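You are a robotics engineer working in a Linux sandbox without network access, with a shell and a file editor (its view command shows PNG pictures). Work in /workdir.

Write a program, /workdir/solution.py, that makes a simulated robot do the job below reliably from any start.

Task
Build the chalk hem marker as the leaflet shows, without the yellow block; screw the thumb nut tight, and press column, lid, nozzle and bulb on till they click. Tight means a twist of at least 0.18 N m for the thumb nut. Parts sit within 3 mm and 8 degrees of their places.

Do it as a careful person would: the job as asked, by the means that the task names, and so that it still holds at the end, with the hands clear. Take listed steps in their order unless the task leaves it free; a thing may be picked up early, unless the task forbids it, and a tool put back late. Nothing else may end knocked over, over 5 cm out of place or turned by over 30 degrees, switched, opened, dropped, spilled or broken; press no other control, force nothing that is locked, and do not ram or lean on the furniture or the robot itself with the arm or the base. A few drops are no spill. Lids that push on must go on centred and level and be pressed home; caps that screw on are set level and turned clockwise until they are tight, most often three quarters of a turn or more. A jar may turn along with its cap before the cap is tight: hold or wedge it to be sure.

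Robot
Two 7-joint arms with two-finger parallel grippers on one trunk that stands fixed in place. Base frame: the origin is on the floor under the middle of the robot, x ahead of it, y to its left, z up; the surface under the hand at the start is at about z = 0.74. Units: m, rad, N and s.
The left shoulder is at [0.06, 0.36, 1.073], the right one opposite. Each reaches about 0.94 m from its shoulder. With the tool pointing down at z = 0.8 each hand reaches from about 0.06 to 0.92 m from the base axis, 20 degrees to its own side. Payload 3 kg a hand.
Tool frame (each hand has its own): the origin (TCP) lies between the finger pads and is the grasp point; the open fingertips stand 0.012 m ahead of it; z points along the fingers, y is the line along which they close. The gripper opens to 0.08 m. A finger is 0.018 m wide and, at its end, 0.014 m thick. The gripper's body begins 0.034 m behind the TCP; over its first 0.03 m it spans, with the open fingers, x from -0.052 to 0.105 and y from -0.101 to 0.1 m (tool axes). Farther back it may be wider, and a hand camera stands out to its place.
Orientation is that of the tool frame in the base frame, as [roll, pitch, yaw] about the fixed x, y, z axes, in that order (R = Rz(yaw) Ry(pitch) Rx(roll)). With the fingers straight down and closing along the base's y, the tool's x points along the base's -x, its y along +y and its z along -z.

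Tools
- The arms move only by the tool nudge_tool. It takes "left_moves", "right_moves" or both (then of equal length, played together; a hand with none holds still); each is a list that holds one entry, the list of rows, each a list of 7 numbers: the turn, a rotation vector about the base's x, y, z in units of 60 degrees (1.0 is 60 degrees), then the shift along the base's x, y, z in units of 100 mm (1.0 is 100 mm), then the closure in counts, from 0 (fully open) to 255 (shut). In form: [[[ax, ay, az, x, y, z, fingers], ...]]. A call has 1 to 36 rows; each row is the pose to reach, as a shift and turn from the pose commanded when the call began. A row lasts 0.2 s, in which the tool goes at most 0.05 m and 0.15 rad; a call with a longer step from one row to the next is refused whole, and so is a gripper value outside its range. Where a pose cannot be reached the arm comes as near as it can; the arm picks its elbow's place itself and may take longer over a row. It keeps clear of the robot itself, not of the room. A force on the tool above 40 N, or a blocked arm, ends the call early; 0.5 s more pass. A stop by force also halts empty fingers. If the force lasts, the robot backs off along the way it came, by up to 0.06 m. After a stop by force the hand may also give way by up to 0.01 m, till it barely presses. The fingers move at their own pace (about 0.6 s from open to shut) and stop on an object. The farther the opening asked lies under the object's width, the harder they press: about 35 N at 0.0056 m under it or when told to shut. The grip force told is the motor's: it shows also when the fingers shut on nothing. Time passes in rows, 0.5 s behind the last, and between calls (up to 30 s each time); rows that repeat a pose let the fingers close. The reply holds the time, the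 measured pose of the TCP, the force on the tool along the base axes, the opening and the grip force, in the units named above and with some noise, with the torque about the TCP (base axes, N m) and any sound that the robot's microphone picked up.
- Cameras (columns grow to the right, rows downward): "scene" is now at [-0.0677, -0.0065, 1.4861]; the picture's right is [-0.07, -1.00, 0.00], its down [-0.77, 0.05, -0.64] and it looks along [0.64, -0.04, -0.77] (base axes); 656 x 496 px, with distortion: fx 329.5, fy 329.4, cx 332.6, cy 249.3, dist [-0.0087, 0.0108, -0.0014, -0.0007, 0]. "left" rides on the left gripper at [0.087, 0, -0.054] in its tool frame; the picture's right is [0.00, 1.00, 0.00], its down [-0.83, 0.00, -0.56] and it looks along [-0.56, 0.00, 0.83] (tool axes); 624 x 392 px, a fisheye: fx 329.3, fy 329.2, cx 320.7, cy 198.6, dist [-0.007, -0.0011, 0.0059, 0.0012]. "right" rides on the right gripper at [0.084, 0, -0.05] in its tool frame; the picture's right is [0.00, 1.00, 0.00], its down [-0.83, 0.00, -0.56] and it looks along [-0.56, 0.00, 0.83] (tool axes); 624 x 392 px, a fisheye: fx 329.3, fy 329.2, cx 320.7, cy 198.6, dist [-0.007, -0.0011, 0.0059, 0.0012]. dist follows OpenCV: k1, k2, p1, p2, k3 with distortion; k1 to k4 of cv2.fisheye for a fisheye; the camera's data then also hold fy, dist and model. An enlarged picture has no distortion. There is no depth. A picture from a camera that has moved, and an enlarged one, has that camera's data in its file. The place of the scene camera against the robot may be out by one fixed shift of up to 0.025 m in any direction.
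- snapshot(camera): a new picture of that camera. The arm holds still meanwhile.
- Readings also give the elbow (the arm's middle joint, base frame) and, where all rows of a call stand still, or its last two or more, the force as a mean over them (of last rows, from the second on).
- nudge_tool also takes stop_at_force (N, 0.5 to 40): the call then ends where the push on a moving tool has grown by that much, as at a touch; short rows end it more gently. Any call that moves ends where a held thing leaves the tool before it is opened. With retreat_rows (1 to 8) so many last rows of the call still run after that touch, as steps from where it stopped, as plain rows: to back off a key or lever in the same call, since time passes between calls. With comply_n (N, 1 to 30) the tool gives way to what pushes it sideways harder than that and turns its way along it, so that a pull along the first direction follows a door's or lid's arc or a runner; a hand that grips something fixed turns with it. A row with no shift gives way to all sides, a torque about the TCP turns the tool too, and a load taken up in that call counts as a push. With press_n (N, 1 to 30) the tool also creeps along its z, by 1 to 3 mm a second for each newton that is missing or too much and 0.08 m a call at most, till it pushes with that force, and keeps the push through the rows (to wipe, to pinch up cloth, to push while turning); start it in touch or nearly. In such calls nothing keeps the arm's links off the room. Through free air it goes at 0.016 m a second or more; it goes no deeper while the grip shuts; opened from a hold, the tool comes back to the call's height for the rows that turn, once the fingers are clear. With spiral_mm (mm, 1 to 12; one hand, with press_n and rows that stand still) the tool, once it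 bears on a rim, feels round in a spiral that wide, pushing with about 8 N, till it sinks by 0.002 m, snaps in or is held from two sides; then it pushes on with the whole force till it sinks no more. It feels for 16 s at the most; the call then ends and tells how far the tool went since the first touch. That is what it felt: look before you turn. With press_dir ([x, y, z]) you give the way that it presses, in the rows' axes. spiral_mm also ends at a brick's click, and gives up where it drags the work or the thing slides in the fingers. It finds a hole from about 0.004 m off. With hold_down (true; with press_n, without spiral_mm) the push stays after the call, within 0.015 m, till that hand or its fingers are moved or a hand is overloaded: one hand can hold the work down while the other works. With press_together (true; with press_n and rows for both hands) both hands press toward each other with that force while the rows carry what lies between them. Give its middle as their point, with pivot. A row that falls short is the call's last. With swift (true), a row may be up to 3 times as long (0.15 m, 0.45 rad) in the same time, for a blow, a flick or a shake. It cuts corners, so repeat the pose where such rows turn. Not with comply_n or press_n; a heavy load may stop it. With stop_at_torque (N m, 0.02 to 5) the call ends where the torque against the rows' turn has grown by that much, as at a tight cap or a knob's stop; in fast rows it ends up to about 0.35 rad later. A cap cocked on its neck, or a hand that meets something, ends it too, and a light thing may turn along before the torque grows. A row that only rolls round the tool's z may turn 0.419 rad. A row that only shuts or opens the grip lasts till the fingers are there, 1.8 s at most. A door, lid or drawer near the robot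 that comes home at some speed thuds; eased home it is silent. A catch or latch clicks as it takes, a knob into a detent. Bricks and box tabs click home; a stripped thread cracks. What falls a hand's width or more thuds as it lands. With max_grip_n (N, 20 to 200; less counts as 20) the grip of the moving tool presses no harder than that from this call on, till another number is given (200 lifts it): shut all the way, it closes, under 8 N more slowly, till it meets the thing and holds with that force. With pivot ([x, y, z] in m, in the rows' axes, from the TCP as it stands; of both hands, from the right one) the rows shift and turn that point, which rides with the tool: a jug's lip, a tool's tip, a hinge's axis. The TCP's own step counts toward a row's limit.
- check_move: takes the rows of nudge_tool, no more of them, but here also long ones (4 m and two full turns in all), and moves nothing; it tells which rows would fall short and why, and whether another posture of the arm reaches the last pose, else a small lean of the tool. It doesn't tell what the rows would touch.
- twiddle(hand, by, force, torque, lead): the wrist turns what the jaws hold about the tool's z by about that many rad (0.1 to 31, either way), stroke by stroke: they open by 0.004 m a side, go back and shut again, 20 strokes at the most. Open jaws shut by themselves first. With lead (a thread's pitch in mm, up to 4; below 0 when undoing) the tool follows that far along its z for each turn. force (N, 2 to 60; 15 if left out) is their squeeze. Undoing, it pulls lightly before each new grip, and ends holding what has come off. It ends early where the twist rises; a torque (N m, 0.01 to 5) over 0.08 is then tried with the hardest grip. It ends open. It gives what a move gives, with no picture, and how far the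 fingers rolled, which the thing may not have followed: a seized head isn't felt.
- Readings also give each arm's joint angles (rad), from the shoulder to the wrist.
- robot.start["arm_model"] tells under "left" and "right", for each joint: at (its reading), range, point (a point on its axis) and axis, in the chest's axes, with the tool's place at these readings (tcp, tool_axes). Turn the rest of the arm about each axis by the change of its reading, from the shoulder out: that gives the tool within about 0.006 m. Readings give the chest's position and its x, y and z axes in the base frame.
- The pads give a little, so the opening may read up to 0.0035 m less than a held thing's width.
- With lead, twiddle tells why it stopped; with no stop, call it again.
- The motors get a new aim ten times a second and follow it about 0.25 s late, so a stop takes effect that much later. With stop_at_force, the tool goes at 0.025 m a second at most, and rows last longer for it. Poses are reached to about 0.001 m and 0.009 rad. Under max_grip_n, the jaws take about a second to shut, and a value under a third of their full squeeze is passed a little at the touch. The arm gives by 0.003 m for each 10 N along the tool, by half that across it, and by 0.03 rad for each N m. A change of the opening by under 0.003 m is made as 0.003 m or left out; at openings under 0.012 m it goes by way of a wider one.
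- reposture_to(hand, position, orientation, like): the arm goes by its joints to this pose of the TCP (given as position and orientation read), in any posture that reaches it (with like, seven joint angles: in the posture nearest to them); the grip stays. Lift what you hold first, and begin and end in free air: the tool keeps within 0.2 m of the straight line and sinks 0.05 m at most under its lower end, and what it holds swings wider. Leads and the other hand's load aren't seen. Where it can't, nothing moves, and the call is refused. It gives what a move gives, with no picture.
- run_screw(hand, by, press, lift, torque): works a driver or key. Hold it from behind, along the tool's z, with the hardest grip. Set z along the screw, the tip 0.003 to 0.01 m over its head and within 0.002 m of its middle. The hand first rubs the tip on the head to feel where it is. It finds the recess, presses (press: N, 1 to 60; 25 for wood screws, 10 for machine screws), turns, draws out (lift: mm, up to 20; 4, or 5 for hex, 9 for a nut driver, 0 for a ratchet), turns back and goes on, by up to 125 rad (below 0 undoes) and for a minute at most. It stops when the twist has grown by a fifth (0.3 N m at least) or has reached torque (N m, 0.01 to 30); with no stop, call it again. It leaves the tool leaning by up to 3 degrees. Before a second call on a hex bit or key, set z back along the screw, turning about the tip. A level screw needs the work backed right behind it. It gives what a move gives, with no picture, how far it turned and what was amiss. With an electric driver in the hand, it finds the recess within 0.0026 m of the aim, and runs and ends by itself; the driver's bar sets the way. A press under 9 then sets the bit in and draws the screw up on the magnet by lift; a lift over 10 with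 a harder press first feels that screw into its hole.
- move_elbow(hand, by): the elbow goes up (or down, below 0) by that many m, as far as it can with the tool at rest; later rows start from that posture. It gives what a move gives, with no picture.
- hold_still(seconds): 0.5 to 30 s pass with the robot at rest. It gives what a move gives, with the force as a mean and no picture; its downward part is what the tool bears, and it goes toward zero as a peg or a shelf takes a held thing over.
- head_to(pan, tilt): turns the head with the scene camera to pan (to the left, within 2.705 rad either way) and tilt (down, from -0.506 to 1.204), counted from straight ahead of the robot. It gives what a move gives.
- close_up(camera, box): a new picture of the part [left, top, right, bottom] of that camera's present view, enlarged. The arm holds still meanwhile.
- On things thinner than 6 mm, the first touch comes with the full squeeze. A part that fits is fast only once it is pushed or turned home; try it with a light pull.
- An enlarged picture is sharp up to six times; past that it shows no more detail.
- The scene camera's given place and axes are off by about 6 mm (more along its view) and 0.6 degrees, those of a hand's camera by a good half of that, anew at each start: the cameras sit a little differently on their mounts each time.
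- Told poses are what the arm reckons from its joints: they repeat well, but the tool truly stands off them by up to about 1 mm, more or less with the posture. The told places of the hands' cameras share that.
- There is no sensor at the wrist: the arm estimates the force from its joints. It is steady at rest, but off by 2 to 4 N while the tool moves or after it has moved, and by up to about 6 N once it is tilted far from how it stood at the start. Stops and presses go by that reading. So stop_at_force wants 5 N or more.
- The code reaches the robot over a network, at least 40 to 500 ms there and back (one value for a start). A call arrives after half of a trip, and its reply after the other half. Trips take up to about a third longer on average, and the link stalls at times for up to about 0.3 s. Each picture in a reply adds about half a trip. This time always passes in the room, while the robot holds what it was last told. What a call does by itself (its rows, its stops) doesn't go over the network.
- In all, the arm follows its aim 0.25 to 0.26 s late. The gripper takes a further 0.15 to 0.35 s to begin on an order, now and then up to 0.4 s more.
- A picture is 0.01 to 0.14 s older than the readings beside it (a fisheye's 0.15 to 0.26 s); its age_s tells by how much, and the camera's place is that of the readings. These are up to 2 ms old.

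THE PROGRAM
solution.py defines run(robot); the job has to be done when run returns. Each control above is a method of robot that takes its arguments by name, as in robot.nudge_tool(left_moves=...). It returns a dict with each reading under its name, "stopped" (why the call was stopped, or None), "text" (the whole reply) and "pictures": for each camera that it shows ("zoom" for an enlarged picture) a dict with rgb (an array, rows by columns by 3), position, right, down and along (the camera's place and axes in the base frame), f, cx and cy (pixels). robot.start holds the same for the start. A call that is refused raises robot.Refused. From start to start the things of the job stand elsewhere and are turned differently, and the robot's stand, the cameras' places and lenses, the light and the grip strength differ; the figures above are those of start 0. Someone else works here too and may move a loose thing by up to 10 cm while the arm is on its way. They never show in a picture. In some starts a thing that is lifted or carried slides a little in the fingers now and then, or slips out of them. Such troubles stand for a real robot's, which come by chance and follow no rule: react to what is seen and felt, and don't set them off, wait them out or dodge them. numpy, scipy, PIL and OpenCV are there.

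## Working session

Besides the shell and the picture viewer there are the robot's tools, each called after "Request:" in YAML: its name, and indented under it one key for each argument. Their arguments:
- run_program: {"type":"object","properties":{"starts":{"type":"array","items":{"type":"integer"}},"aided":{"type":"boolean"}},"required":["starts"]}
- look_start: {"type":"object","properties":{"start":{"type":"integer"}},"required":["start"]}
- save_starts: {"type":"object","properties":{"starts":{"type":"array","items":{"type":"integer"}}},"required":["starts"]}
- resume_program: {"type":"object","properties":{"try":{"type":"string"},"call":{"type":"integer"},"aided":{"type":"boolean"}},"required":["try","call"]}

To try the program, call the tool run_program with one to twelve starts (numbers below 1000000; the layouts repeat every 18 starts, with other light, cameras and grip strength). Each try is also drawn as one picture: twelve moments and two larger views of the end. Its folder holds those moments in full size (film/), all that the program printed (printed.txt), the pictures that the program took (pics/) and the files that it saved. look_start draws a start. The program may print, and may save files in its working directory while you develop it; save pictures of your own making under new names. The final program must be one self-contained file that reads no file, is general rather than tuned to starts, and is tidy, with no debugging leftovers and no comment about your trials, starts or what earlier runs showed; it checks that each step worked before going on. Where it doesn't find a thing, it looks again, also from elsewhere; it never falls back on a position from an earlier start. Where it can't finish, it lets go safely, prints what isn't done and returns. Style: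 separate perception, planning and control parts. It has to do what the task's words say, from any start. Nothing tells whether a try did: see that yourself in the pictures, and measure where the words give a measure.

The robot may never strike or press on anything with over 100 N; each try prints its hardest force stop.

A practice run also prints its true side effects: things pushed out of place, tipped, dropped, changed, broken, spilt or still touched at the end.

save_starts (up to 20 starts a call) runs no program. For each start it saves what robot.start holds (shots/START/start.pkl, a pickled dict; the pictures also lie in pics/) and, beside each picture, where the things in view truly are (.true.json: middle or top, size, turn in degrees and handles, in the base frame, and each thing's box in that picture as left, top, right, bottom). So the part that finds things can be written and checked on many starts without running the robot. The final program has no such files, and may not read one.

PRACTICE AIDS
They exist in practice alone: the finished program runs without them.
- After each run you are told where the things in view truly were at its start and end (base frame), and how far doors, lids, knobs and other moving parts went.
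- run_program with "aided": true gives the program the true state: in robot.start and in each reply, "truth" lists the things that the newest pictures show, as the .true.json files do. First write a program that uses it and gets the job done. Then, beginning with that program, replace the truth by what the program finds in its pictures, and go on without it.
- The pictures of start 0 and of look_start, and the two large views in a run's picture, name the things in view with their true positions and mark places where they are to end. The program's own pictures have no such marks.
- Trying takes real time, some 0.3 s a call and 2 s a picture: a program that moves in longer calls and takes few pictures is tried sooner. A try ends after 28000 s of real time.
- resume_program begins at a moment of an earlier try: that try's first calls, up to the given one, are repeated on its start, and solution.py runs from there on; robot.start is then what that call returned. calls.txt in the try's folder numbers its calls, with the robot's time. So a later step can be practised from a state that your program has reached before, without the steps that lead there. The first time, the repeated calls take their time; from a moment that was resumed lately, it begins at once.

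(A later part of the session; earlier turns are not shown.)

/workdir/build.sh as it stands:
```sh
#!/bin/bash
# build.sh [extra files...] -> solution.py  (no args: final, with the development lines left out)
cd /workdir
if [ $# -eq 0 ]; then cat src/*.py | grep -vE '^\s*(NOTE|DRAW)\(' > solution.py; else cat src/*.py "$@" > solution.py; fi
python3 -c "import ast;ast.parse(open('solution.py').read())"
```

Request:
run_program:
  starts: [100,101,102,103,104,105,106,107,108,109]

```text
start 100: the program ran to its end; ended at 848 s after 416 calls; force stops 0; side effects: none; picture: runs/025_start100/film.png
truly, at the start (base frame, m): hem marker base middle [0.682, 0.047, 0.763], turned -90.0 degrees; blue gauge block middle [0.633, 0.404, 0.763], turned 19.0 degrees; red gauge block middle [0.721, 0.41, 0.756], turned 12.0 degrees; marker carriage middle [0.519, 0.052, 0.764], turned -136.0 degrees; top sleeve middle [0.643, -0.072, 0.76], turned -19.0 degrees; chalk jar middle [0.49, 0.159, 0.77], turned -165.0 degrees; chalk sieve middle [0.673, -0.261, 0.755], turned -10.0 degrees; feed pipe middle [0.504, -0.214, 0.759], turned -66.0 degrees; scale column middle [0.732, 0.197, 0.811], turned -90.0 degrees; thumb nut middle [0.538, 0.333, 0.754], turned 75.0 degrees; jar lid middle [0.799, -0.195, 0.756], turned 36.0 degrees; fan nozzle middle [0.723, -0.295, 0.76], turned 168.0 degrees; puffer bulb middle [0.861, 0.067, 0.757], turned 116.0 degrees; yellow gauge block middle [0.732, 0.287, 0.759], turned -80.0 degrees; hem marker work board middle [0.642, 0.047, 0.75], turned -90.0 degrees
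truly, at the end (base frame, m): hem marker base middle [0.678, 0.045, 0.763], turned -91.0 degrees; blue gauge block middle [0.689, -0.003, 0.795], turned 179.0 degrees; red gauge block middle [0.688, -0.004, 0.816], turned -91.0 degrees; marker carriage middle [0.679, 0.042, 0.838], turned -92.0 degrees; top sleeve middle [0.689, -0.004, 0.864], turned -91.0 degrees; chalk jar middle [0.694, 0.04, 0.849], turned -179.0 degrees; chalk sieve middle [0.694, 0.04, 0.86], turned -85.0 degrees; feed pipe middle [0.674, 0.04, 0.879], turned -92.0 degrees; scale column middle [0.689, -0.004, 0.826], turned 179.0 degrees; thumb nut middle [0.689, -0.004, 0.88], turned -151.0 degrees; jar lid middle [0.694, 0.04, 0.87], turned 91.0 degrees; fan nozzle middle [0.64, 0.041, 0.853], turned -92.0 degrees; puffer bulb middle [0.695, 0.088, 0.856], turned -26.0 degrees; yellow gauge block middle [0.732, 0.287, 0.759], turned -80.0 degrees
Looking again: the part slipped out of the left hand.
Looking again: the fingers did not close on the nut.
The hem marker is built.

start 101: the program ran to its end; ended at 831 s after 375 calls; force stops 0; side effects: none; picture: runs/025_start101/film.png
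truly, at the start (base frame, m): hem marker base middle [0.585, 0.01, 0.763], turned -90.0 degrees; blue gauge block middle [0.694, 0.239, 0.763], turned -121.0 degrees; red gauge block middle [0.41, 0.296, 0.756], turned -44.0 degrees; marker carriage middle [0.425, 0.023, 0.764], turned -130.0 degrees; top sleeve middle [0.396, -0.08, 0.76], turned -150.0 degrees; chalk jar middle [0.393, -0.173, 0.77], turned -148.0 degrees; chalk sieve middle [0.469, -0.283, 0.755], turned -42.0 degrees; feed pipe middle [0.52, -0.383, 0.755], turned 151.0 degrees; scale column middle [0.635, 0.16, 0.811], turned -90.0 degrees; thumb nut middle [0.564, 0.237, 0.754], turned -19.0 degrees; jar lid middle [0.622, -0.372, 0.756], turned -145.0 degrees; fan nozzle middle [0.534, -0.253, 0.76], turned -84.0 degrees; puffer bulb middle [0.777, -0.002, 0.757], turned -118.0 degrees; yellow gauge block middle [0.635, 0.25, 0.759], turned -80.0 degrees; hem marker work board middle [0.545, 0.01, 0.75], turned -90.0 degrees; hem marker leaflet middle [0.896, -0.014, 0.873], turned -99.0 degrees
truly, at the end (base frame, m): hem marker base middle [0.583, 0.009, 0.763], turned -88.0 degrees; blue gauge block middle [0.597, -0.039, 0.795], turned 92.0 degrees; red gauge block middle [0.597, -0.039, 0.816], turned 92.0 degrees; marker carriage middle [0.586, 0.007, 0.838], turned -89.0 degrees; top sleeve middle [0.597, -0.039, 0.864], turned 92.0 degrees; chalk jar middle [0.6, 0.005, 0.849], turned -114.0 degrees; feed pipe middle [0.58, 0.004, 0.879], turned -89.0 degrees; scale column middle [0.597, -0.039, 0.826], turned -178.0 degrees; thumb nut middle [0.597, -0.039, 0.88], turned -167.0 degrees; jar lid middle [0.6, 0.005, 0.87], turned 161.0 degrees; fan nozzle middle [0.547, 0.004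, 0.853], turned -89.0 degrees; puffer bulb middle [0.599, 0.053, 0.856], turned -166.0 degrees; yellow gauge block middle [0.635, 0.25, 0.759], turned -80.0 degrees
The hem marker is built.

start 102: the program ran to its end; ended at 719 s after 366 calls; force stops 0; side effects: none; picture: runs/025_start102/film.png
truly, at the start (base frame, m): hem marker base middle [0.537, -0.036, 0.763], turned -88.0 degrees; blue gauge block middle [0.357, 0.218, 0.763], turned 162.0 degrees; red gauge block middle [0.43, 0.209, 0.756], turned -98.0 degrees; marker carriage middle [0.406, 0.11, 0.764], turned 177.0 degrees; top sleeve middle [0.568, 0.161, 0.76], turned -64.0 degrees; chalk jar middle [0.356, -0.09, 0.77], turned -13.0 degrees; chalk sieve middle [0.477, -0.243, 0.755], turned 72.0 degrees; feed pipe middle [0.355, -0.283, 0.759], turned -174.0 degrees; scale column middle [0.582, 0.116, 0.811], turned -88.0 degrees; thumb nut middle [0.549, 0.289, 0.754], turned 107.0 degrees; jar lid middle [0.383, -0.371, 0.756], turned 1.0 degrees; fan nozzle middle [0.597, -0.368, 0.76], turned -176.0 degrees; puffer bulb middle [0.625, -0.12, 0.766], turned 129.0 degrees; yellow gauge block middle [0.579, 0.206, 0.759], turned -78.0 degrees; hem marker work board middle [0.497, -0.037, 0.75], turned -88.0 degrees; hem marker leaflet middle [0.812, 0.065, 0.873], turned -94.0 degrees
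truly, at the end (base frame, m): hem marker base middle [0.536, -0.037, 0.763], turned -86.0 degrees; blue gauge block middle [0.551, -0.084, 0.795], turned -87.0 degrees; red gauge block middle [0.551, -0.084, 0.816], turned 3.0 degrees; marker carriage middle [0.539, -0.039, 0.838], turned -87.0 degrees; top sleeve middle [0.551, -0.085, 0.864], turned -179.0 degrees; chalk jar middle [0.554, -0.04, 0.849], turned -114.0 degrees; chalk sieve middle [0.555, -0.04, 0.86], turned 30.0 degrees; feed pipe middle [0.534, -0.04, 0.879], turned 93.0 degrees; scale column middle [0.552, -0.084, 0.826], turned -176.0 degrees; thumb nut middle [0.552, -0.084, 0.88], turned -27.0 degrees; jar lid middle [0.554, -0.04, 0.87], turned -175.0 degrees; fan nozzle middle [0.5, -0.043, 0.853], turned -87.0 degrees; puffer bulb middle [0.55, 0.008, 0.856], turned 149.0 degrees; yellow gauge block middle [0.579, 0.206, 0.759], turned -78.0 degrees
The hem marker is built.

start 103: the program ran to its end; ended at 725 s after 396 calls; force stops 0; side effects: none; picture: runs/025_start103/film.png
truly, at the start (base frame, m): hem marker base middle [0.69, 0.117, 0.763], turned -88.0 degrees; blue gauge block middle [0.724, 0.478, 0.763], turned 79.0 degrees; red gauge block middle [0.508, 0.385, 0.756], turned -61.0 degrees; marker carriage middle [0.554, 0.107, 0.764], turned -164.0 degrees; top sleeve middle [0.535, 0.2, 0.76], turned 16.0 degrees; chalk jar middle [0.8, 0.05, 0.77], turned 42.0 degrees; chalk sieve middle [0.518, -0.222, 0.755], turned 58.0 degrees; feed pipe middle [0.802, -0.123, 0.759], turned -171.0 degrees; scale column middle [0.736, 0.268, 0.811], turned -88.0 degrees; thumb nut middle [0.59, 0.324, 0.754], turned -147.0 degrees; jar lid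 middle [0.751, -0.202, 0.756], turned -165.0 degrees; fan nozzle middle [0.6, -0.173, 0.76], turned 133.0 degrees; puffer bulb middle [0.609, -0.061, 0.766], turned -105.0 degrees; hem marker work board middle [0.65, 0.116, 0.75], turned -88.0 degrees; yellow gauge block middle [0.734, 0.358, 0.759], turned -78.0 degrees
truly, at the end (base frame, m): hem marker base middle [0.69, 0.115, 0.763], turned -89.0 degrees; blue gauge block middle [0.704, 0.067, 0.795], turned -89.0 degrees; red gauge block middle [0.703, 0.067, 0.816], turned -179.0 degrees; marker carriage middle [0.692, 0.113, 0.838], turned -89.0 degrees; top sleeve middle [0.703, 0.066, 0.864], turned -89.0 degrees; chalk jar middle [0.706, 0.111, 0.849], turned -65.0 degrees; chalk sieve middle [0.706, 0.11, 0.86], turned -72.0 degrees; feed pipe middle [0.802, -0.123, 0.759], turned -171.0 degrees; scale column middle [0.703, 0.067, 0.826], turned -179.0 degrees; thumb nut middle [0.703, 0.067, 0.88], turned 95.0 degrees; jar lid middle [0.732, -0.182, 0.763], turned -162.0 degrees; fan nozzle middle [0.599, -0.173, 0.76], turned 133.0 degrees; puffer bulb middle [0.609, -0.06, 0.766], turned -104.0 degrees; yellow gauge block middle [0.734, 0.358, 0.759], turned -79.0 degrees; hem marker work board middle [0.65, 0.116, 0.75], turned -89.0 degrees
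Looking again: the sleeve is not where it was.
Looking again: the part slipped out of the right hand.
Looking again: the lid is not where it seemed to be.
Looking again: the lid is not where it seemed to be.
Looking again: the lid is not where it seemed to be.
Looking again: the lid is not where it seemed to be.
Looking again: the lid is not where it seemed to be.
Looking again: the lid is not where it seemed to be.
Giving up: the lid is not where it seemed to be.
Not done; not fitted: lid, nozzle, pipe, bulb.

start 104: the program ran to its end; ended at 767 s after 360 calls; force stops 0; side effects: none; picture: runs/025_start104/film.png
truly, at the start (base frame, m): hem marker base middle [0.537, -0.012, 0.763], turned -90.0 degrees; blue gauge block middle [0.547, 0.277, 0.763], turned 144.0 degrees; red gauge block middle [0.479, 0.329, 0.756], turned -177.0 degrees; marker carriage middle [0.349, 0.035, 0.764], turned 80.0 degrees; top sleeve middle [0.635, 0.075, 0.76], turned -82.0 degrees; chalk jar middle [0.348, -0.135, 0.77], turned -32.0 degrees; chalk sieve middle [0.46, -0.429, 0.75], turned 2.0 degrees; feed pipe middle [0.379, -0.353, 0.759], turned -64.0 degrees; scale column middle [0.587, 0.138, 0.811], turned -90.0 degrees; thumb nut middle [0.447, 0.196, 0.754], turned -178.0 degrees; jar lid middle [0.425, -0.263, 0.756], turned -166.0 degrees; fan nozzle middle [0.661, -0.298, 0.758], turned 0.0 degrees; puffer bulb middle [0.466, -0.132, 0.766], turned 176.0 degrees; yellow gauge block middle [0.586, 0.228, 0.759], turned -80.0 degrees; hem marker leaflet middle [0.85, -0.082, 0.873], turned -82.0 degrees; hem marker work board middle [0.497, -0.012, 0.75], turned -90.0 degrees
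truly, at the end (base frame, m): hem marker base middle [0.535, -0.011, 0.763], turned -92.0 degrees; blue gauge block middle [0.545, -0.059, 0.795], turned -2.0 degrees; red gauge block middle [0.545, -0.059, 0.816], turned 179.0 degrees; marker carriage middle [0.537, -0.013, 0.838], turned -93.0 degrees; top sleeve middle [0.545, -0.06, 0.864], turned -3.0 degrees; chalk jar middle [0.552, -0.016, 0.849], turned 14.0 degrees; feed pipe middle [0.532, -0.014, 0.879], turned 86.0 degrees; scale column middle [0.546, -0.059, 0.826], turned 178.0 degrees; thumb nut middle [0.546, -0.059, 0.88], turned 57.0 degrees; jar lid middle [0.552, -0.016, 0.87], turned 148.0 degrees; fan nozzle middle [0.498, -0.013, 0.853], turned -93.0 degrees; puffer bulb middle [0.554, 0.032, 0.856], turned 120.0 degrees; yellow gauge block middle [0.586, 0.229, 0.759], turned -80.0 degrees
The hem marker is built.

start 105: the program ran to its end; ended at 2493 s after 950 calls; force stops 1, the hardest at 40 N; side effects: none; picture: runs/025_start105/film.png
truly, at the start (base frame, m): hem marker base middle [0.54, -0.049, 0.763], turned -88.0 degrees; blue gauge block middle [0.478, 0.262, 0.763], turned 135.0 degrees; red gauge block middle [0.32, 0.222, 0.752], turned -176.0 degrees; marker carriage middle [0.374, -0.037, 0.764], turned -14.0 degrees; top sleeve middle [0.326, 0.053, 0.757], turned 138.0 degrees; chalk jar middle [0.413, 0.079, 0.77], turned -24.0 degrees; chalk sieve middle [0.495, -0.421, 0.755], turned 137.0 degrees; feed pipe middle [0.588, -0.367, 0.759], turned 87.0 degrees; scale column middle [0.585, 0.103, 0.811], turned -88.0 degrees; thumb nut middle [0.607, 0.258, 0.754], turned 143.0 degrees; jar lid middle [0.516, -0.291, 0.756], turned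 162.0 degrees; fan nozzle middle [0.413, -0.301, 0.76], turned 93.0 degrees; puffer bulb middle [0.377, -0.169, 0.766], turned -152.0 degrees; yellow gauge block middle [0.582, 0.193, 0.759], turned -78.0 degrees; hem marker work board middle [0.5, -0.05, 0.75], turned -88.0 degrees; hem marker leaflet middle [0.848, -0.099, 0.873], turned -105.0 degrees
truly, at the end (base frame, m): hem marker base middle [0.538, -0.051, 0.763], turned -89.0 degrees; blue gauge block middle [0.551, -0.099, 0.795], turned 1.0 degrees; red gauge block middle [0.551, -0.099, 0.816], turned -89.0 degrees; marker carriage middle [0.541, -0.053, 0.838], turned -90.0 degrees; top sleeve middle [0.551, -0.099, 0.864], turned 87.0 degrees; chalk jar middle [0.555, -0.056, 0.849], turned -147.0 degrees; chalk sieve middle [0.554, -0.055, 0.86], turned 16.0 degrees; feed pipe middle [0.534, -0.055, 0.879], turned 90.0 degrees; scale column middle [0.551, -0.099, 0.826], turned -89.0 degrees; thumb nut middle [0.551, -0.099, 0.88], turned 6.0 degrees; jar lid middle [0.555, -0.056, 0.87], turned -139.0 degrees; fan nozzle middle [0.502, -0.055, 0.852], turned -90.0 degrees; puffer bulb middle [0.555, -0.007, 0.856], turned 155.0 degrees; yellow gauge block middle [0.582, 0.194, 0.759], turned -78.0 degrees
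Looking again: the sieve did not go in.
Looking again: the sieve did not go in.
Looking again: the sieve did not go in.
Looking again: the sieve did not go in.
Looking again: the sieve did not go in.
Looking again: the sieve did not go in.
Looking again: the sieve did not go in.
Looking again: the pipe did not go in.
The hem marker is built.

start 106: the program ran to its end; ended at 809 s after 400 calls; force stops 0; side effects: none; picture: runs/025_start106/film.png
truly, at the start (base frame, m): hem marker base middle [0.729, -0.052, 0.763], turned -90.0 degrees; blue gauge block middle [0.834, 0.183, 0.763], turned -124.0 degrees; red gauge block middle [0.64, 0.241, 0.756], turned 128.0 degrees; marker carriage middle [0.593, -0.099, 0.764], turned 71.0 degrees; top sleeve middle [0.577, 0.114, 0.76], turned -44.0 degrees; chalk jar middle [0.533, -0.218, 0.77], turned 162.0 degrees; chalk sieve middle [0.574, -0.333, 0.755], turned -137.0 degrees; feed pipe middle [0.688, -0.27, 0.759], turned -175.0 degrees; scale column middle [0.78, 0.098, 0.811], turned -90.0 degrees; thumb nut middle [0.537, 0.245, 0.754], turned 7.0 degrees; jar lid middle [0.703, -0.368, 0.756], turned -82.0 degrees; fan nozzle middle [0.775, -0.425, 0.76], turned 72.0 degrees; puffer bulb middle [0.827, -0.165, 0.766], turned 70.0 degrees; yellow gauge block middle [0.78, 0.188, 0.759], turned -80.0 degrees; hem marker work board middle [0.689, -0.052, 0.75], turned -90.0 degrees
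truly, at the end (base frame, m): hem marker base middle [0.729, -0.051, 0.763], turned -90.0 degrees; blue gauge block middle [0.741, -0.099, 0.795], turned -90.0 degrees; red gauge block middle [0.741, -0.099, 0.816], turned -90.0 degrees; marker carriage middle [0.731, -0.053, 0.838], turned -91.0 degrees; top sleeve middle [0.74, -0.1, 0.864], turned -91.0 degrees; chalk jar middle [0.746, -0.055, 0.849], turned -96.0 degrees; chalk sieve middle [0.745, -0.055, 0.86], turned 165.0 degrees; feed pipe middle [0.726, -0.054, 0.879], turned -91.0 degrees; scale column middle [0.741, -0.099, 0.826], turned -90.0 degrees; thumb nut middle [0.741, -0.099, 0.88], turned -90.0 degrees; jar lid middle [0.746, -0.055, 0.87], turned -161.0 degrees; fan nozzle middle [0.692, -0.055, 0.853], turned -90.0 degrees; puffer bulb middle [0.746, -0.007, 0.856], turned 101.0 degrees; yellow gauge block middle [0.78, 0.188, 0.759], turned -80.0 degrees
Looking again: the fingers did not close on the blue block.
The hem marker is built.

start 107: the program ran to its end; ended at 749 s after 376 calls; force stops 0; side effects: none; picture: runs/025_start107/film.png
truly, at the start (base frame, m): hem marker base middle [0.585, -0.04, 0.763], turned -90.0 degrees; blue gauge block middle [0.551, 0.276, 0.763], turned -9.0 degrees; red gauge block middle [0.555, 0.231, 0.756], turned -102.0 degrees; marker carriage middle [0.445, -0.083, 0.764], turned -113.0 degrees; top sleeve middle [0.442, 0.129, 0.76], turned -36.0 degrees; chalk jar middle [0.741, -0.2, 0.756], turned 91.0 degrees; chalk sieve middle [0.669, -0.386, 0.755], turned 107.0 degrees; feed pipe middle [0.573, -0.258, 0.759], turned -171.0 degrees; scale column middle [0.635, 0.11, 0.811], turned -90.0 degrees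; thumb nut middle [0.443, 0.181, 0.754], turned -47.0 degrees; jar lid middle [0.53, -0.311, 0.756], turned -77.0 degrees; fan nozzle middle [0.558, -0.407, 0.76], turned 13.0 degrees; puffer bulb middle [0.688, 0.063, 0.766], turned -163.0 degrees; yellow gauge block middle [0.635, 0.2, 0.759], turned -80.0 degrees; hem marker work board middle [0.545, -0.04, 0.75], turned -90.0 degrees; hem marker leaflet middle [0.897, 0.022, 0.873], turned -86.0 degrees
truly, at the end (base frame, m): hem marker base middle [0.582, -0.038, 0.763], turned -92.0 degrees; blue gauge block middle [0.592, -0.087, 0.795], turned -2.0 degrees; red gauge block middle [0.592, -0.087, 0.816], turned 178.0 degrees; marker carriage middle [0.584, -0.041, 0.838], turned -93.0 degrees; top sleeve middle [0.592, -0.087, 0.864], turned -93.0 degrees; chalk jar middle [0.598, -0.043, 0.849], turned 13.0 degrees; chalk sieve middle [0.598, -0.044, 0.86], turned 18.0 degrees; feed pipe middle [0.579, -0.042, 0.879], turned -93.0 degrees; scale column middle [0.592, -0.087, 0.826], turned -92.0 degrees; thumb nut middle [0.592, -0.087, 0.88], turned -169.0 degrees; jar lid middle [0.598, -0.043, 0.87], turned -170.0 degrees; fan nozzle middle [0.545, -0.04, 0.853], turned -93.0 degrees; puffer bulb middle [0.601, 0.005, 0.856], turned 77.0 degrees; yellow gauge block middle [0.635, 0.201, 0.759], turned -80.0 degrees
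The hem marker is built.

start 108: the program ran to its end; ended at 679 s after 361 calls; force stops 0; side effects: none; picture: runs/025_start108/film.png
truly, at the start (base frame, m): hem marker base middle [0.588, -0.028, 0.763], turned -90.0 degrees; blue gauge block middle [0.426, 0.265, 0.763], turned -176.0 degrees; red gauge block middle [0.635, 0.377, 0.754], turned -15.0 degrees; marker carriage middle [0.436, -0.014, 0.764], turned -43.0 degrees; top sleeve middle [0.685, 0.12, 0.76], turned -51.0 degrees; chalk jar middle [0.408, -0.127, 0.77], turned -161.0 degrees; chalk sieve middle [0.588, -0.304, 0.755], turned -50.0 degrees; feed pipe middle [0.403, -0.281, 0.759], turned 5.0 degrees; scale column middle [0.638, 0.122, 0.811], turned -90.0 degrees; thumb nut middle [0.523, 0.216, 0.754], turned 164.0 degrees; jar lid middle [0.422, -0.385, 0.756], turned 82.0 degrees; fan nozzle middle [0.672, -0.379, 0.76], turned 112.0 degrees; puffer bulb middle [0.693, -0.125, 0.766], turned 142.0 degrees; yellow gauge block middle [0.638, 0.212, 0.759], turned -80.0 degrees; hem marker work board middle [0.548, -0.028, 0.75], turned -90.0 degrees; hem marker leaflet middle [0.853, 0.059, 0.873], turned -85.0 degrees
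truly, at the end (base frame, m): hem marker base middle [0.587, -0.028, 0.763], turned -91.0 degrees; blue gauge block middle [0.598, -0.077, 0.795], turned 179.0 degrees; red gauge block middle [0.598, -0.076, 0.816], turned -92.0 degrees; marker carriage middle [0.589, -0.03, 0.838], turned -92.0 degrees; top sleeve middle [0.598, -0.077, 0.864], turned -2.0 degrees; chalk jar middle [0.603, -0.032, 0.849], turned -57.0 degrees; chalk sieve middle [0.603, -0.032, 0.86], turned 30.0 degrees; feed pipe middle [0.583, -0.032, 0.879], turned 89.0 degrees; scale column middle [0.598, -0.076, 0.826], turned 179.0 degrees; thumb nut middle [0.598, -0.076, 0.88], turned -47.0 degrees; jar lid middle [0.603, -0.032, 0.87], turned 8.0 degrees; fan nozzle middle [0.55, -0.031, 0.853], turned -92.0 degrees; puffer bulb middle [0.605, 0.015, 0.856], turned 144.0 degrees; yellow gauge block middle [0.638, 0.212, 0.759], turned -80.0 degrees
The hem marker is built.

start 109: the program ran to its end; ended at 774 s after 394 calls; force stops 0; side effects: none; picture: runs/025_start109/film.png
truly, at the start (base frame, m): hem marker base middle [0.682, 0.056, 0.763], turned -91.0 degrees; blue gauge block middle [0.468, 0.281, 0.758], turned 67.0 degrees; red gauge block middle [0.655, 0.438, 0.756], turned 74.0 degrees; marker carriage middle [0.519, 0.048, 0.764], turned 165.0 degrees; top sleeve middle [0.531, 0.24, 0.76], turned 8.0 degrees; chalk jar middle [0.568, -0.109, 0.77], turned -18.0 degrees; chalk sieve middle [0.719, -0.154, 0.755], turned -79.0 degrees; feed pipe middle [0.73, -0.27, 0.759], turned 29.0 degrees; scale column middle [0.735, 0.204, 0.811], turned -91.0 degrees; thumb nut middle [0.513, 0.419, 0.754], turned 20.0 degrees; jar lid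 middle [0.568, -0.231, 0.756], turned 179.0 degrees; fan nozzle middle [0.524, -0.28, 0.76], turned -173.0 degrees; puffer bulb middle [0.781, -0.1, 0.766], turned -110.0 degrees; yellow gauge block middle [0.737, 0.294, 0.759], turned -81.0 degrees; hem marker work board middle [0.642, 0.056, 0.75], turned -91.0 degrees
truly, at the end (base frame, m): hem marker base middle [0.682, 0.054, 0.763], turned -89.0 degrees; blue gauge block middle [0.694, 0.006, 0.795], turned -1.0 degrees; red gauge block middle [0.695, 0.006, 0.816], turned -1.0 degrees; marker carriage middle [0.684, 0.052, 0.838], turned -90.0 degrees; top sleeve middle [0.694, 0.006, 0.864], turned -90.0 degrees; chalk jar middle [0.699, 0.05, 0.849], turned 99.0 degrees; chalk sieve middle [0.699, 0.049, 0.86], turned 5.0 degrees; feed pipe middle [0.68, 0.05, 0.879], turned -91.0 degrees; scale column middle [0.695, 0.006, 0.826], turned -179.0 degrees; thumb nut middle [0.695, 0.006, 0.88], turned -171.0 degrees; jar lid middle [0.699, 0.05, 0.87], turned 74.0 degrees; fan nozzle middle [0.646, 0.05, 0.853], turned -90.0 degrees; puffer bulb middle [0.699, 0.098, 0.856], turned 151.0 degrees; yellow gauge block middle [0.738, 0.294, 0.759], turned -81.0 degrees
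The hem marker is built.
```

```bash
cd /workdir; ls runs/025_start103 runs/025_start103/pics | head -30; ls runs/025_start103/pics | wc -l; tail -90 runs/025_start103/calls.txt | cut -c1-200 | head -60; cat resume.py
```

```text
runs/025_start103:
calls.txt
film
film.png
pics
printed.txt
solution.py

runs/025_start103/pics:
000_left.json
000_left.png
000_right.json
000_right.png
000_scene.json
000_scene.png
004_zoom.json
004_zoom.png
005_zoom.json
005_zoom.png
006_zoom.json
006_zoom.png
007_zoom.json
007_zoom.png
008_zoom.json
008_zoom.png
009_zoom.json
009_zoom.png
010_zoom.json
010_zoom.png
011_zoom.json
290
307 581.0 s close_up
308 585.5 s nudge_tool
309 586.5 s move_elbow
310 586.6 s close_up
311 590.8 s nudge_tool
312 590.9 s close_up
313 591.0 s close_up
314 591.2 s close_up
315 591.3 s close_up
316 591.5 s close_up
317 591.6 s close_up
318 591.8 s close_up
319 599.2 s nudge_tool
320 599.3 s close_up
321 600.8 s close_up
322 604.2 s nudge_tool
323 608.0 s nudge_tool
324 608.1 s close_up
325 612.5 s nudge_tool
326 613.6 s move_elbow
327 613.7 s close_up
328 617.6 s nudge_tool
329 617.7 s close_up
330 617.9 s close_up
331 618.0 s close_up
332 618.1 s close_up
333 618.3 s close_up
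334 618.5 s close_up
335 618.6 s close_up
336 625.7 s nudge_tool
337 625.8 s close_up
338 627.3 s close_up
339 630.7 s nudge_tool
340 634.5 s nudge_tool
341 634.6 s close_up
342 639.0 s nudge_tool
343 640.0 s move_elbow
344 640.1 s close_up
345 644.1 s nudge_tool
346 644.2 s close_up
347 644.3 s close_up
348 644.5 s close_up
349 644.6 s close_up
350 644.8 s close_up
351 644.9 s close_up
352 645.0 s close_up
353 652.1 s nudge_tool
354 652.2 s close_up
355 653.6 s close_up
356 657.0 s nudge_tool
357 660.9 s nudge_tool
358 661.0 s close_up
359 665.3 s nudge_tool
360 666.4 s move_elbow
361 666.5 s close_up
362 670.4 s nudge_tool
363 670.5 s close_up
364 670.6 s close_up
365 670.8 s close_up
366 670.9 s close_up
"""python3 resume.py RUN PART -> dev solution.py that goes on from that checkpoint; prints the call to resume at."""
import sys,pickle,base64,zlib,subprocess,glob,numpy as np
run,part=sys.argv[1:3]
st=pickle.load(open(glob.glob('/workdir/runs/%s/cp_%s.pkl'%(run,part))[0],'rb'))
s=dict(st['start']); s.pop('truth',None); s['pictures']={c:dict(p,rgb=p['rgb'].shape) for c,p in s['pictures'].items()}; st['start']=s
st['readings'].pop('truth',None)
blob=base64.b64encode(zlib.compress(pickle.dumps(st))).decode()
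open('/workdir/dev/_resume.py','w').write('_CP=%r\n'%blob+'''
def _resumed(rec):
    import base64,zlib
    st=_pickle.loads(zlib.decompress(base64.b64decode(_CP))); now=rec.start
    for p in st['start']['pictures'].values(): p['rgb']=np.zeros(p['rgb'],np.uint8)
    rec.start=st['start']; rec.base=st['call']
    job=Job(rec); r=job.rig; r.link.readings=now if 'left_position' in now else st['readings']
    r.world.board=st['board']; r.world.poses=st['poses']; r.world.built=st['built']; r.world.doubtful=st.get('doubtful',set()); r.scene.mount,r.scene.grey=st['scene']
    for h,a in r.arms.items(): a.camera.mount,a.camera.grey,a.aim,a.opening=st['arms'][h]
    job.lookout.survey=lambda:None; job.handler.fast=st.get('fast',set())
    _RESUME_HOOK(job,st)
    global Job_
    real=Job
    globals()['Job']=lambda robot:job
    try: _run0(rec)
    finally: globals()['Job']=real
_run0=_run; _run=_resumed
''')
subprocess.run(['/workdir/build.sh','dev/tail.py','dev/_resume.py']+sys.argv[3:]); print('call',st['call'])
```

View /workdir/runs/025_start103/film.png

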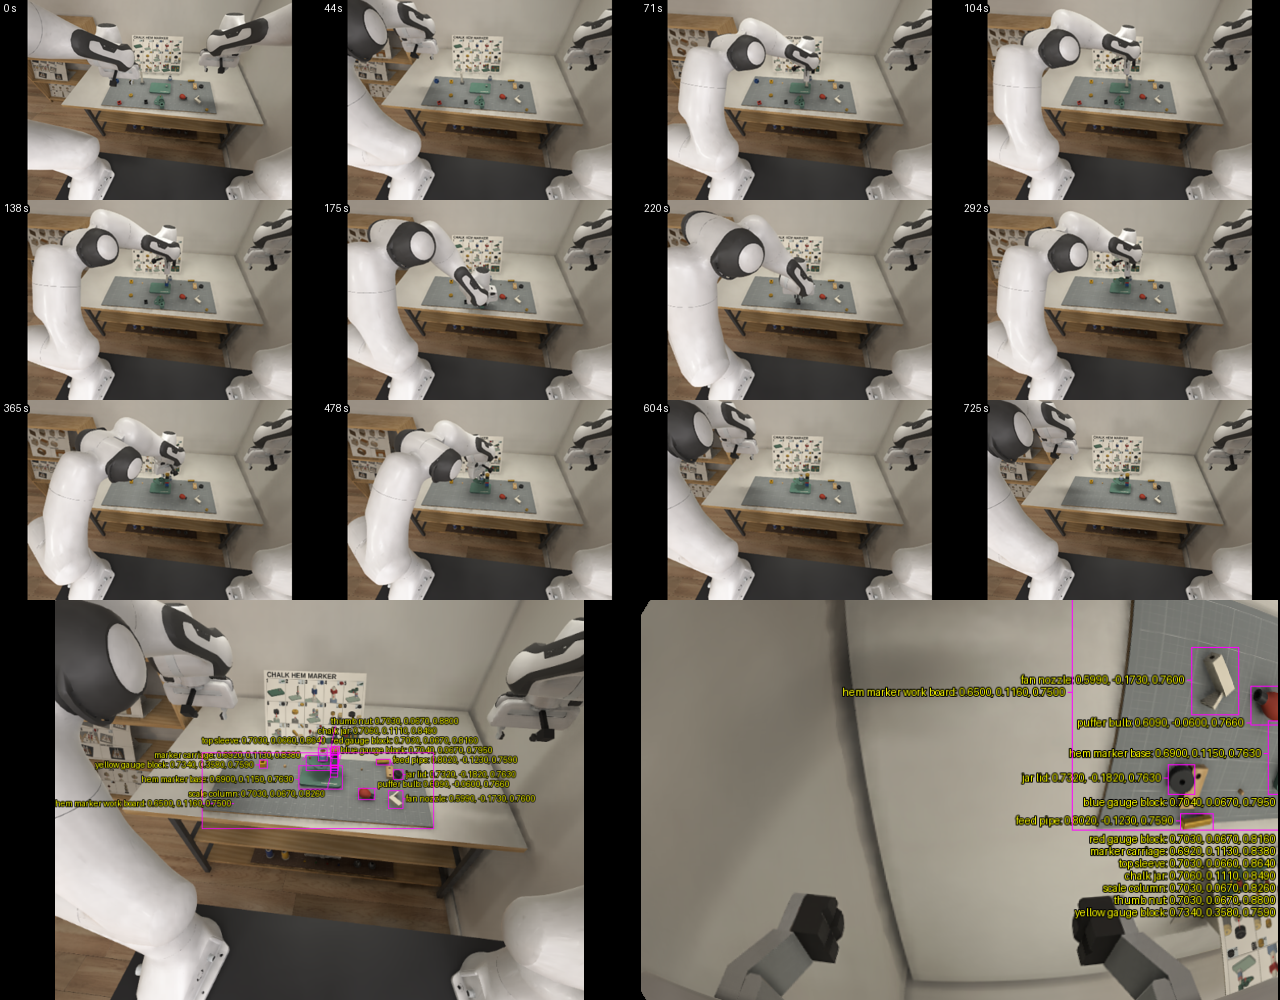

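```bash
cd /workdir; ls runs/025_start103/pics | grep png | tail -32 | tr '\n' ' '; cat runs/025_start103/pics/$(ls runs/025_start103/pics | grep json | tail -1); ls -la --time-style=full-iso runs/025_start10*/film.png | awk '{print $7,$9}'; cat dev/mont.py; sed -n 1,140p src/35_find.py
```

```text
390_zoom.png 391_zoom.png 392_zoom.png 393_zoom.png 394_zoom.png 395_zoom.png 397_zoom.png 398_zoom.png 401_zoom.png 404_zoom.png 406_zoom.png 407_zoom.png 408_zoom.png 409_zoom.png 410_zoom.png 411_zoom.png 412_zoom.png 415_zoom.png 416_zoom.png 419_zoom.png 422_zoom.png 424_zoom.png 425_zoom.png 426_zoom.png 427_zoom.png 428_zoom.png 429_zoom.png 430_zoom.png 432_zoom.png 433_zoom.png 437_zoom.png 440_zoom.png {"position": [0.7217, -0.2883, 0.8581], "right": [-0.9843, 0.1765, 0.0012], "down": [0.1226, 0.679, 0.7239], "along": [0.127, 0.7126, -0.69], "f": 876.8, "cx": 355.9, "cy": 350.4, "age_s": 0.216}00:00:00.000000000 runs/025_start100/film.png
00:00:00.000000000 runs/025_start101/film.png
00:00:00.000000000 runs/025_start102/film.png
00:00:00.000000000 runs/025_start103/film.png
00:00:00.000000000 runs/025_start104/film.png
00:00:00.000000000 runs/025_start105/film.png
00:00:00.000000000 runs/025_start106/film.png
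00:00:00.000000000 runs/025_start107/film.png
00:00:00.000000000 runs/025_start108/film.png
00:00:00.000000000 runs/025_start109/film.png
import sys
from PIL import Image, ImageDraw
def mont(files,out,cols,w=None,rot=0,crop=None):
    ims=[Image.open(f).convert('RGB') for f in files]
    if rot: ims=[i.rotate(rot,expand=True) for i in ims]
    if crop: ims=[i.crop(crop) for i in ims]
    if w: ims=[i.resize((w,int(i.height*w/i.width)),Image.LANCZOS) for i in ims]
    W=max(i.width for i in ims);H=max(i.height for i in ims)
    M=Image.new('RGB',(W*cols,H*((len(ims)+cols-1)//cols)))
    for k,(i,f) in enumerate(zip(ims,files)):
        ImageDraw.Draw(i).text((3,3),f.split('/')[-1][:-4],fill=(255,0,255))
        M.paste(i,((k%cols)*W,(k//cols)*H))
    M.save(out)
if __name__=='__main__':
    mont(sys.argv[4:],sys.argv[1],int(sys.argv[2]),int(sys.argv[3]) or None)
# =============================================================================
# Perception: finding things
# =============================================================================

def mosaic(views):
    """One View of all that the first one shows, with the detail of the others (same camera pose)."""
    whole = copy.copy(views[0])
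    scale = np.mean([view.f for view in views[1:]]) / whole.f
    whole.f, whole.centre, whole.size = whole.f * scale, whole.centre * scale, (whole.size * scale).astype(int)
    total, weights = 0, 0
    for k, view in enumerate(views):
        zoom = whole.f / view.f
        warp = np.c_[np.eye(2) * zoom, whole.centre - view.centre * zoom]
        inner = np.zeros(view.image.shape[:2], np.uint8)
        inner[2:-2, 2:-2] = 1
        weight = np.minimum(cv2.distanceTransform(inner, cv2.DIST_L1, 3), 20)
        weight = cv2.warpAffine(weight, warp, tuple(whole.size))[..., None] if k else 0.02
        total = total + weight * cv2.warpAffine(view.image, warp, tuple(whole.size), borderMode=cv2.BORDER_REPLICATE)
        weights = weights + weight
    whole.image = total / weights
    return whole


def without_lines(view, width):
    """The view without light lines thinner than so many pixels, such as the board's grid."""
    plain = copy.copy(view)
    plain.image = cv2.morphologyEx(view.image, cv2.MORPH_OPEN, np.ones((width, width)))
    return plain


def peaks_of(image, side, count, least=0.0):
    """Rows and columns of the highest pixels that are the highest in a square round them."""
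    peaks = np.argwhere((image == cv2.dilate(image, np.ones((side, side)))) & (image > least))
    return peaks[np.argsort(-image[tuple(peaks.T)])][:count]


def find_board(view):
    """The work board, by the sharp step from dark to light on all its four sides. Gives its Fit."""
    cell, yaws = 0.005, np.arange(-24, 25, 2) * DEG
    xs, ys = np.arange(0.1, 1.25, cell), np.arange(-0.85, 0.85, cell)
    grid = np.stack(np.broadcast_arrays(xs[:, None], ys, BOARD_TOP), -1)
    slope = np.array(np.gradient(np.log(view.sample(view.project(grid)).mean(2) + 1)))
    steepness = np.hypot(*slope)
    steps = slope * steepness / (steepness ** 2 + 0.03 ** 2)
    offsets = np.stack(np.meshgrid(*[np.arange(-95, 96) * cell] * 2, indexing="ij"), -1)
    responses = np.ones((len(yaws), len(xs), len(ys)))
    for response, axes in zip(responses, turn(-yaws[:, None] * Z)[:, :2, :2]):
        for k, sign in itertools.product((0, 1), (1, -1)):
            beyond = (sign * offsets @ axes[k] - BOARD_HALF[k]) / (0.007 + 0.04 * BOARD_HALF[k])
            side = np.exp(-beyond ** 2) * (np.abs(offsets @ axes[1 - k]) < BOARD_HALF[1 - k])
            outward = np.tensordot(sign * axes[k], steps, 1)
            response *= cv2.filter2D(outward, -1, side / side.sum(), borderType=cv2.BORDER_CONSTANT).clip(0)
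    poses = [frame(grid[row, column], turn(yaws[responses[:, row, column].argmax()] * Z))
             for row, column in peaks_of(responses.max(0), 9, 8)]
    return max((fit_board(view, pose) for pose in poses), key=lambda fit: fit.support)


def fit_board(view, pose):
    """Fits the board near a pose, whose distance from the camera may be well off."""
    view.grey = board_grey(view, World(pose))
    view = without_lines(view, 7)
    slack = [0.02] * 3 + [0.6 * DEG, 0.6 * DEG, 3 * DEG]
    ray = unit(view.camera[:3, 3] - pose[:3, 3])
    fits = [fit_pose(BOARD, shifted(pose, rise * ray), [view], slack, reach=0.015, prior=pose)
            for rise in (-0.025, 0, 0.025)]
    return max(fits, key=lambda fit: fit.support)


def board_grey(view, world):
    """The board's colour in a view, as a white balance for its camera."""
    spots = carry(world.board, [(x, y, 0) for x in np.linspace(-0.15, 0.15, 31) for y in np.linspace(-0.39, 0.39, 79)])
    pixels = view.project(spots)
    seen = view.inside(pixels) & ~hidden(view.camera[:3, 3], spots, world.bodies() + view.hand_bodies)
    return np.median(view.sample(pixels[seen][None])[0], 0) if seen.sum() > 30 else view.grey


def find_leaflet(view, world):
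    """The leaflet's pose, by its print and then by the lines between its panels."""
    light = view.image.mean(2)
    ink = np.minimum(cv2.morphologyEx(light, cv2.MORPH_BLACKHAT, np.ones((9, 9))) / light.clip(20), 0.15) / 0.15

    def best_pose(around, xs, ys, yaws, blur, inked, blank):
        soft, found = cv2.GaussianBlur(ink, (0, 0), blur), []
        shifts = np.array([(x, y, 0) for x in xs for y in ys])
        for rotation in turn(yaws[:, None] * DEG * Z):
            probes = carry(around, shifts[:, None] + carry(LEAFLET_SHEET, inked + blank) @ rotation.T)
            pixels = view.project(probes).astype(np.float32)
            seen = cv2.remap(soft, pixels[..., 0], pixels[..., 1], cv2.INTER_LINEAR)
            scores = seen[:, :len(inked)].mean(1) - seen[:, len(inked):].mean(1)
            found.append((scores.max(), around @ frame(shifts[scores.argmax()], rotation)))
        return max(found, key=lambda entry: entry[0])[1]

    def lines(off):
        return [(0, y + off, z) for y in LEAFLET_COLUMNS for z in np.linspace(0.02, 0.27, 14)] \
            + [(0, y, z + off) for z in LEAFLET_ROWS for y in np.linspace(-0.195, 0.195, 22)]

    inside = [(0, y, z) for y in np.linspace(-0.2, 0.2, 16) for z in np.linspace(0.015, 0.29, 10)]
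    around = [(0, y, z) for y in (-0.225, 0.225) for z in np.linspace(0.05, 0.29, 10)] \
        + [(0, y, 0.32) for y in np.linspace(-0.2, 0.2, 10)]
    pose = best_pose(shifted(world.board, -BOARD_THICKNESS * Z), np.arange(0.15, 0.42, 0.01),
                     np.arange(-0.3, 0.3, 0.01), np.arange(-28, 29, 4), 6, inside, around)
    steps = np.arange(-30, 31, 2) * MM
    return best_pose(pose, steps, steps, np.arange(-8, 8.1, 0.7), 1.2, lines(0), lines(5 * MM) + lines(-5 * MM))


@functools.lru_cache(None)
def attitudes(name):
    """The rotations in which a part can rest on a level top, in steps of yaw; upright ones first."""
    shape, symmetry = SHAPES[name], SYMMETRY[name]
    hull = ConvexHull(shape.corners)
    planes = hull.equations
    depth = -(planes[:, :3] @ shape.points.mean(0) + planes[:, 3])
    feet = shape.points.mean(0) + depth[:, None] * planes[:, :3]
    stable = np.flatnonzero((feet @ planes[:, :3].T + planes[:, 3]).max(1) < 1e-7)
    downs = [-Z]
    for down in planes[stable[np.argsort(depth[stable])], :3]:
        alike = spins(symmetry)[:, :3, :3] @ down
        if name in TWO_WAY_UP:
            alike = np.r_[alike, alike * (1, 1, -1)]
        if (alike @ np.array(downs).T).max() < np.cos(14 * DEG):
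            downs.append(down)
    count = 4 * int(np.clip(shape.radius / (4 * MM), 5, 9))
    rotations = []
    for down in downs:
        lay = turn(np.pi * X) if down[2] > 0.999 else swing(down, -Z)
        yaws = np.arange(count) * 2 * np.pi / count
        if abs(down[2]) > 0.999:
            yaws = yaws[:max(count // symmetry, 1)]
        rotations += [turn(yaw * Z) @ lay for yaw in yaws]
    return rotations


@dataclass
class Sighting:
    name: str
    pose: np.ndarray
    score: float
    worth: float    # the score with a bonus for explaining more of the picture

    @property
```

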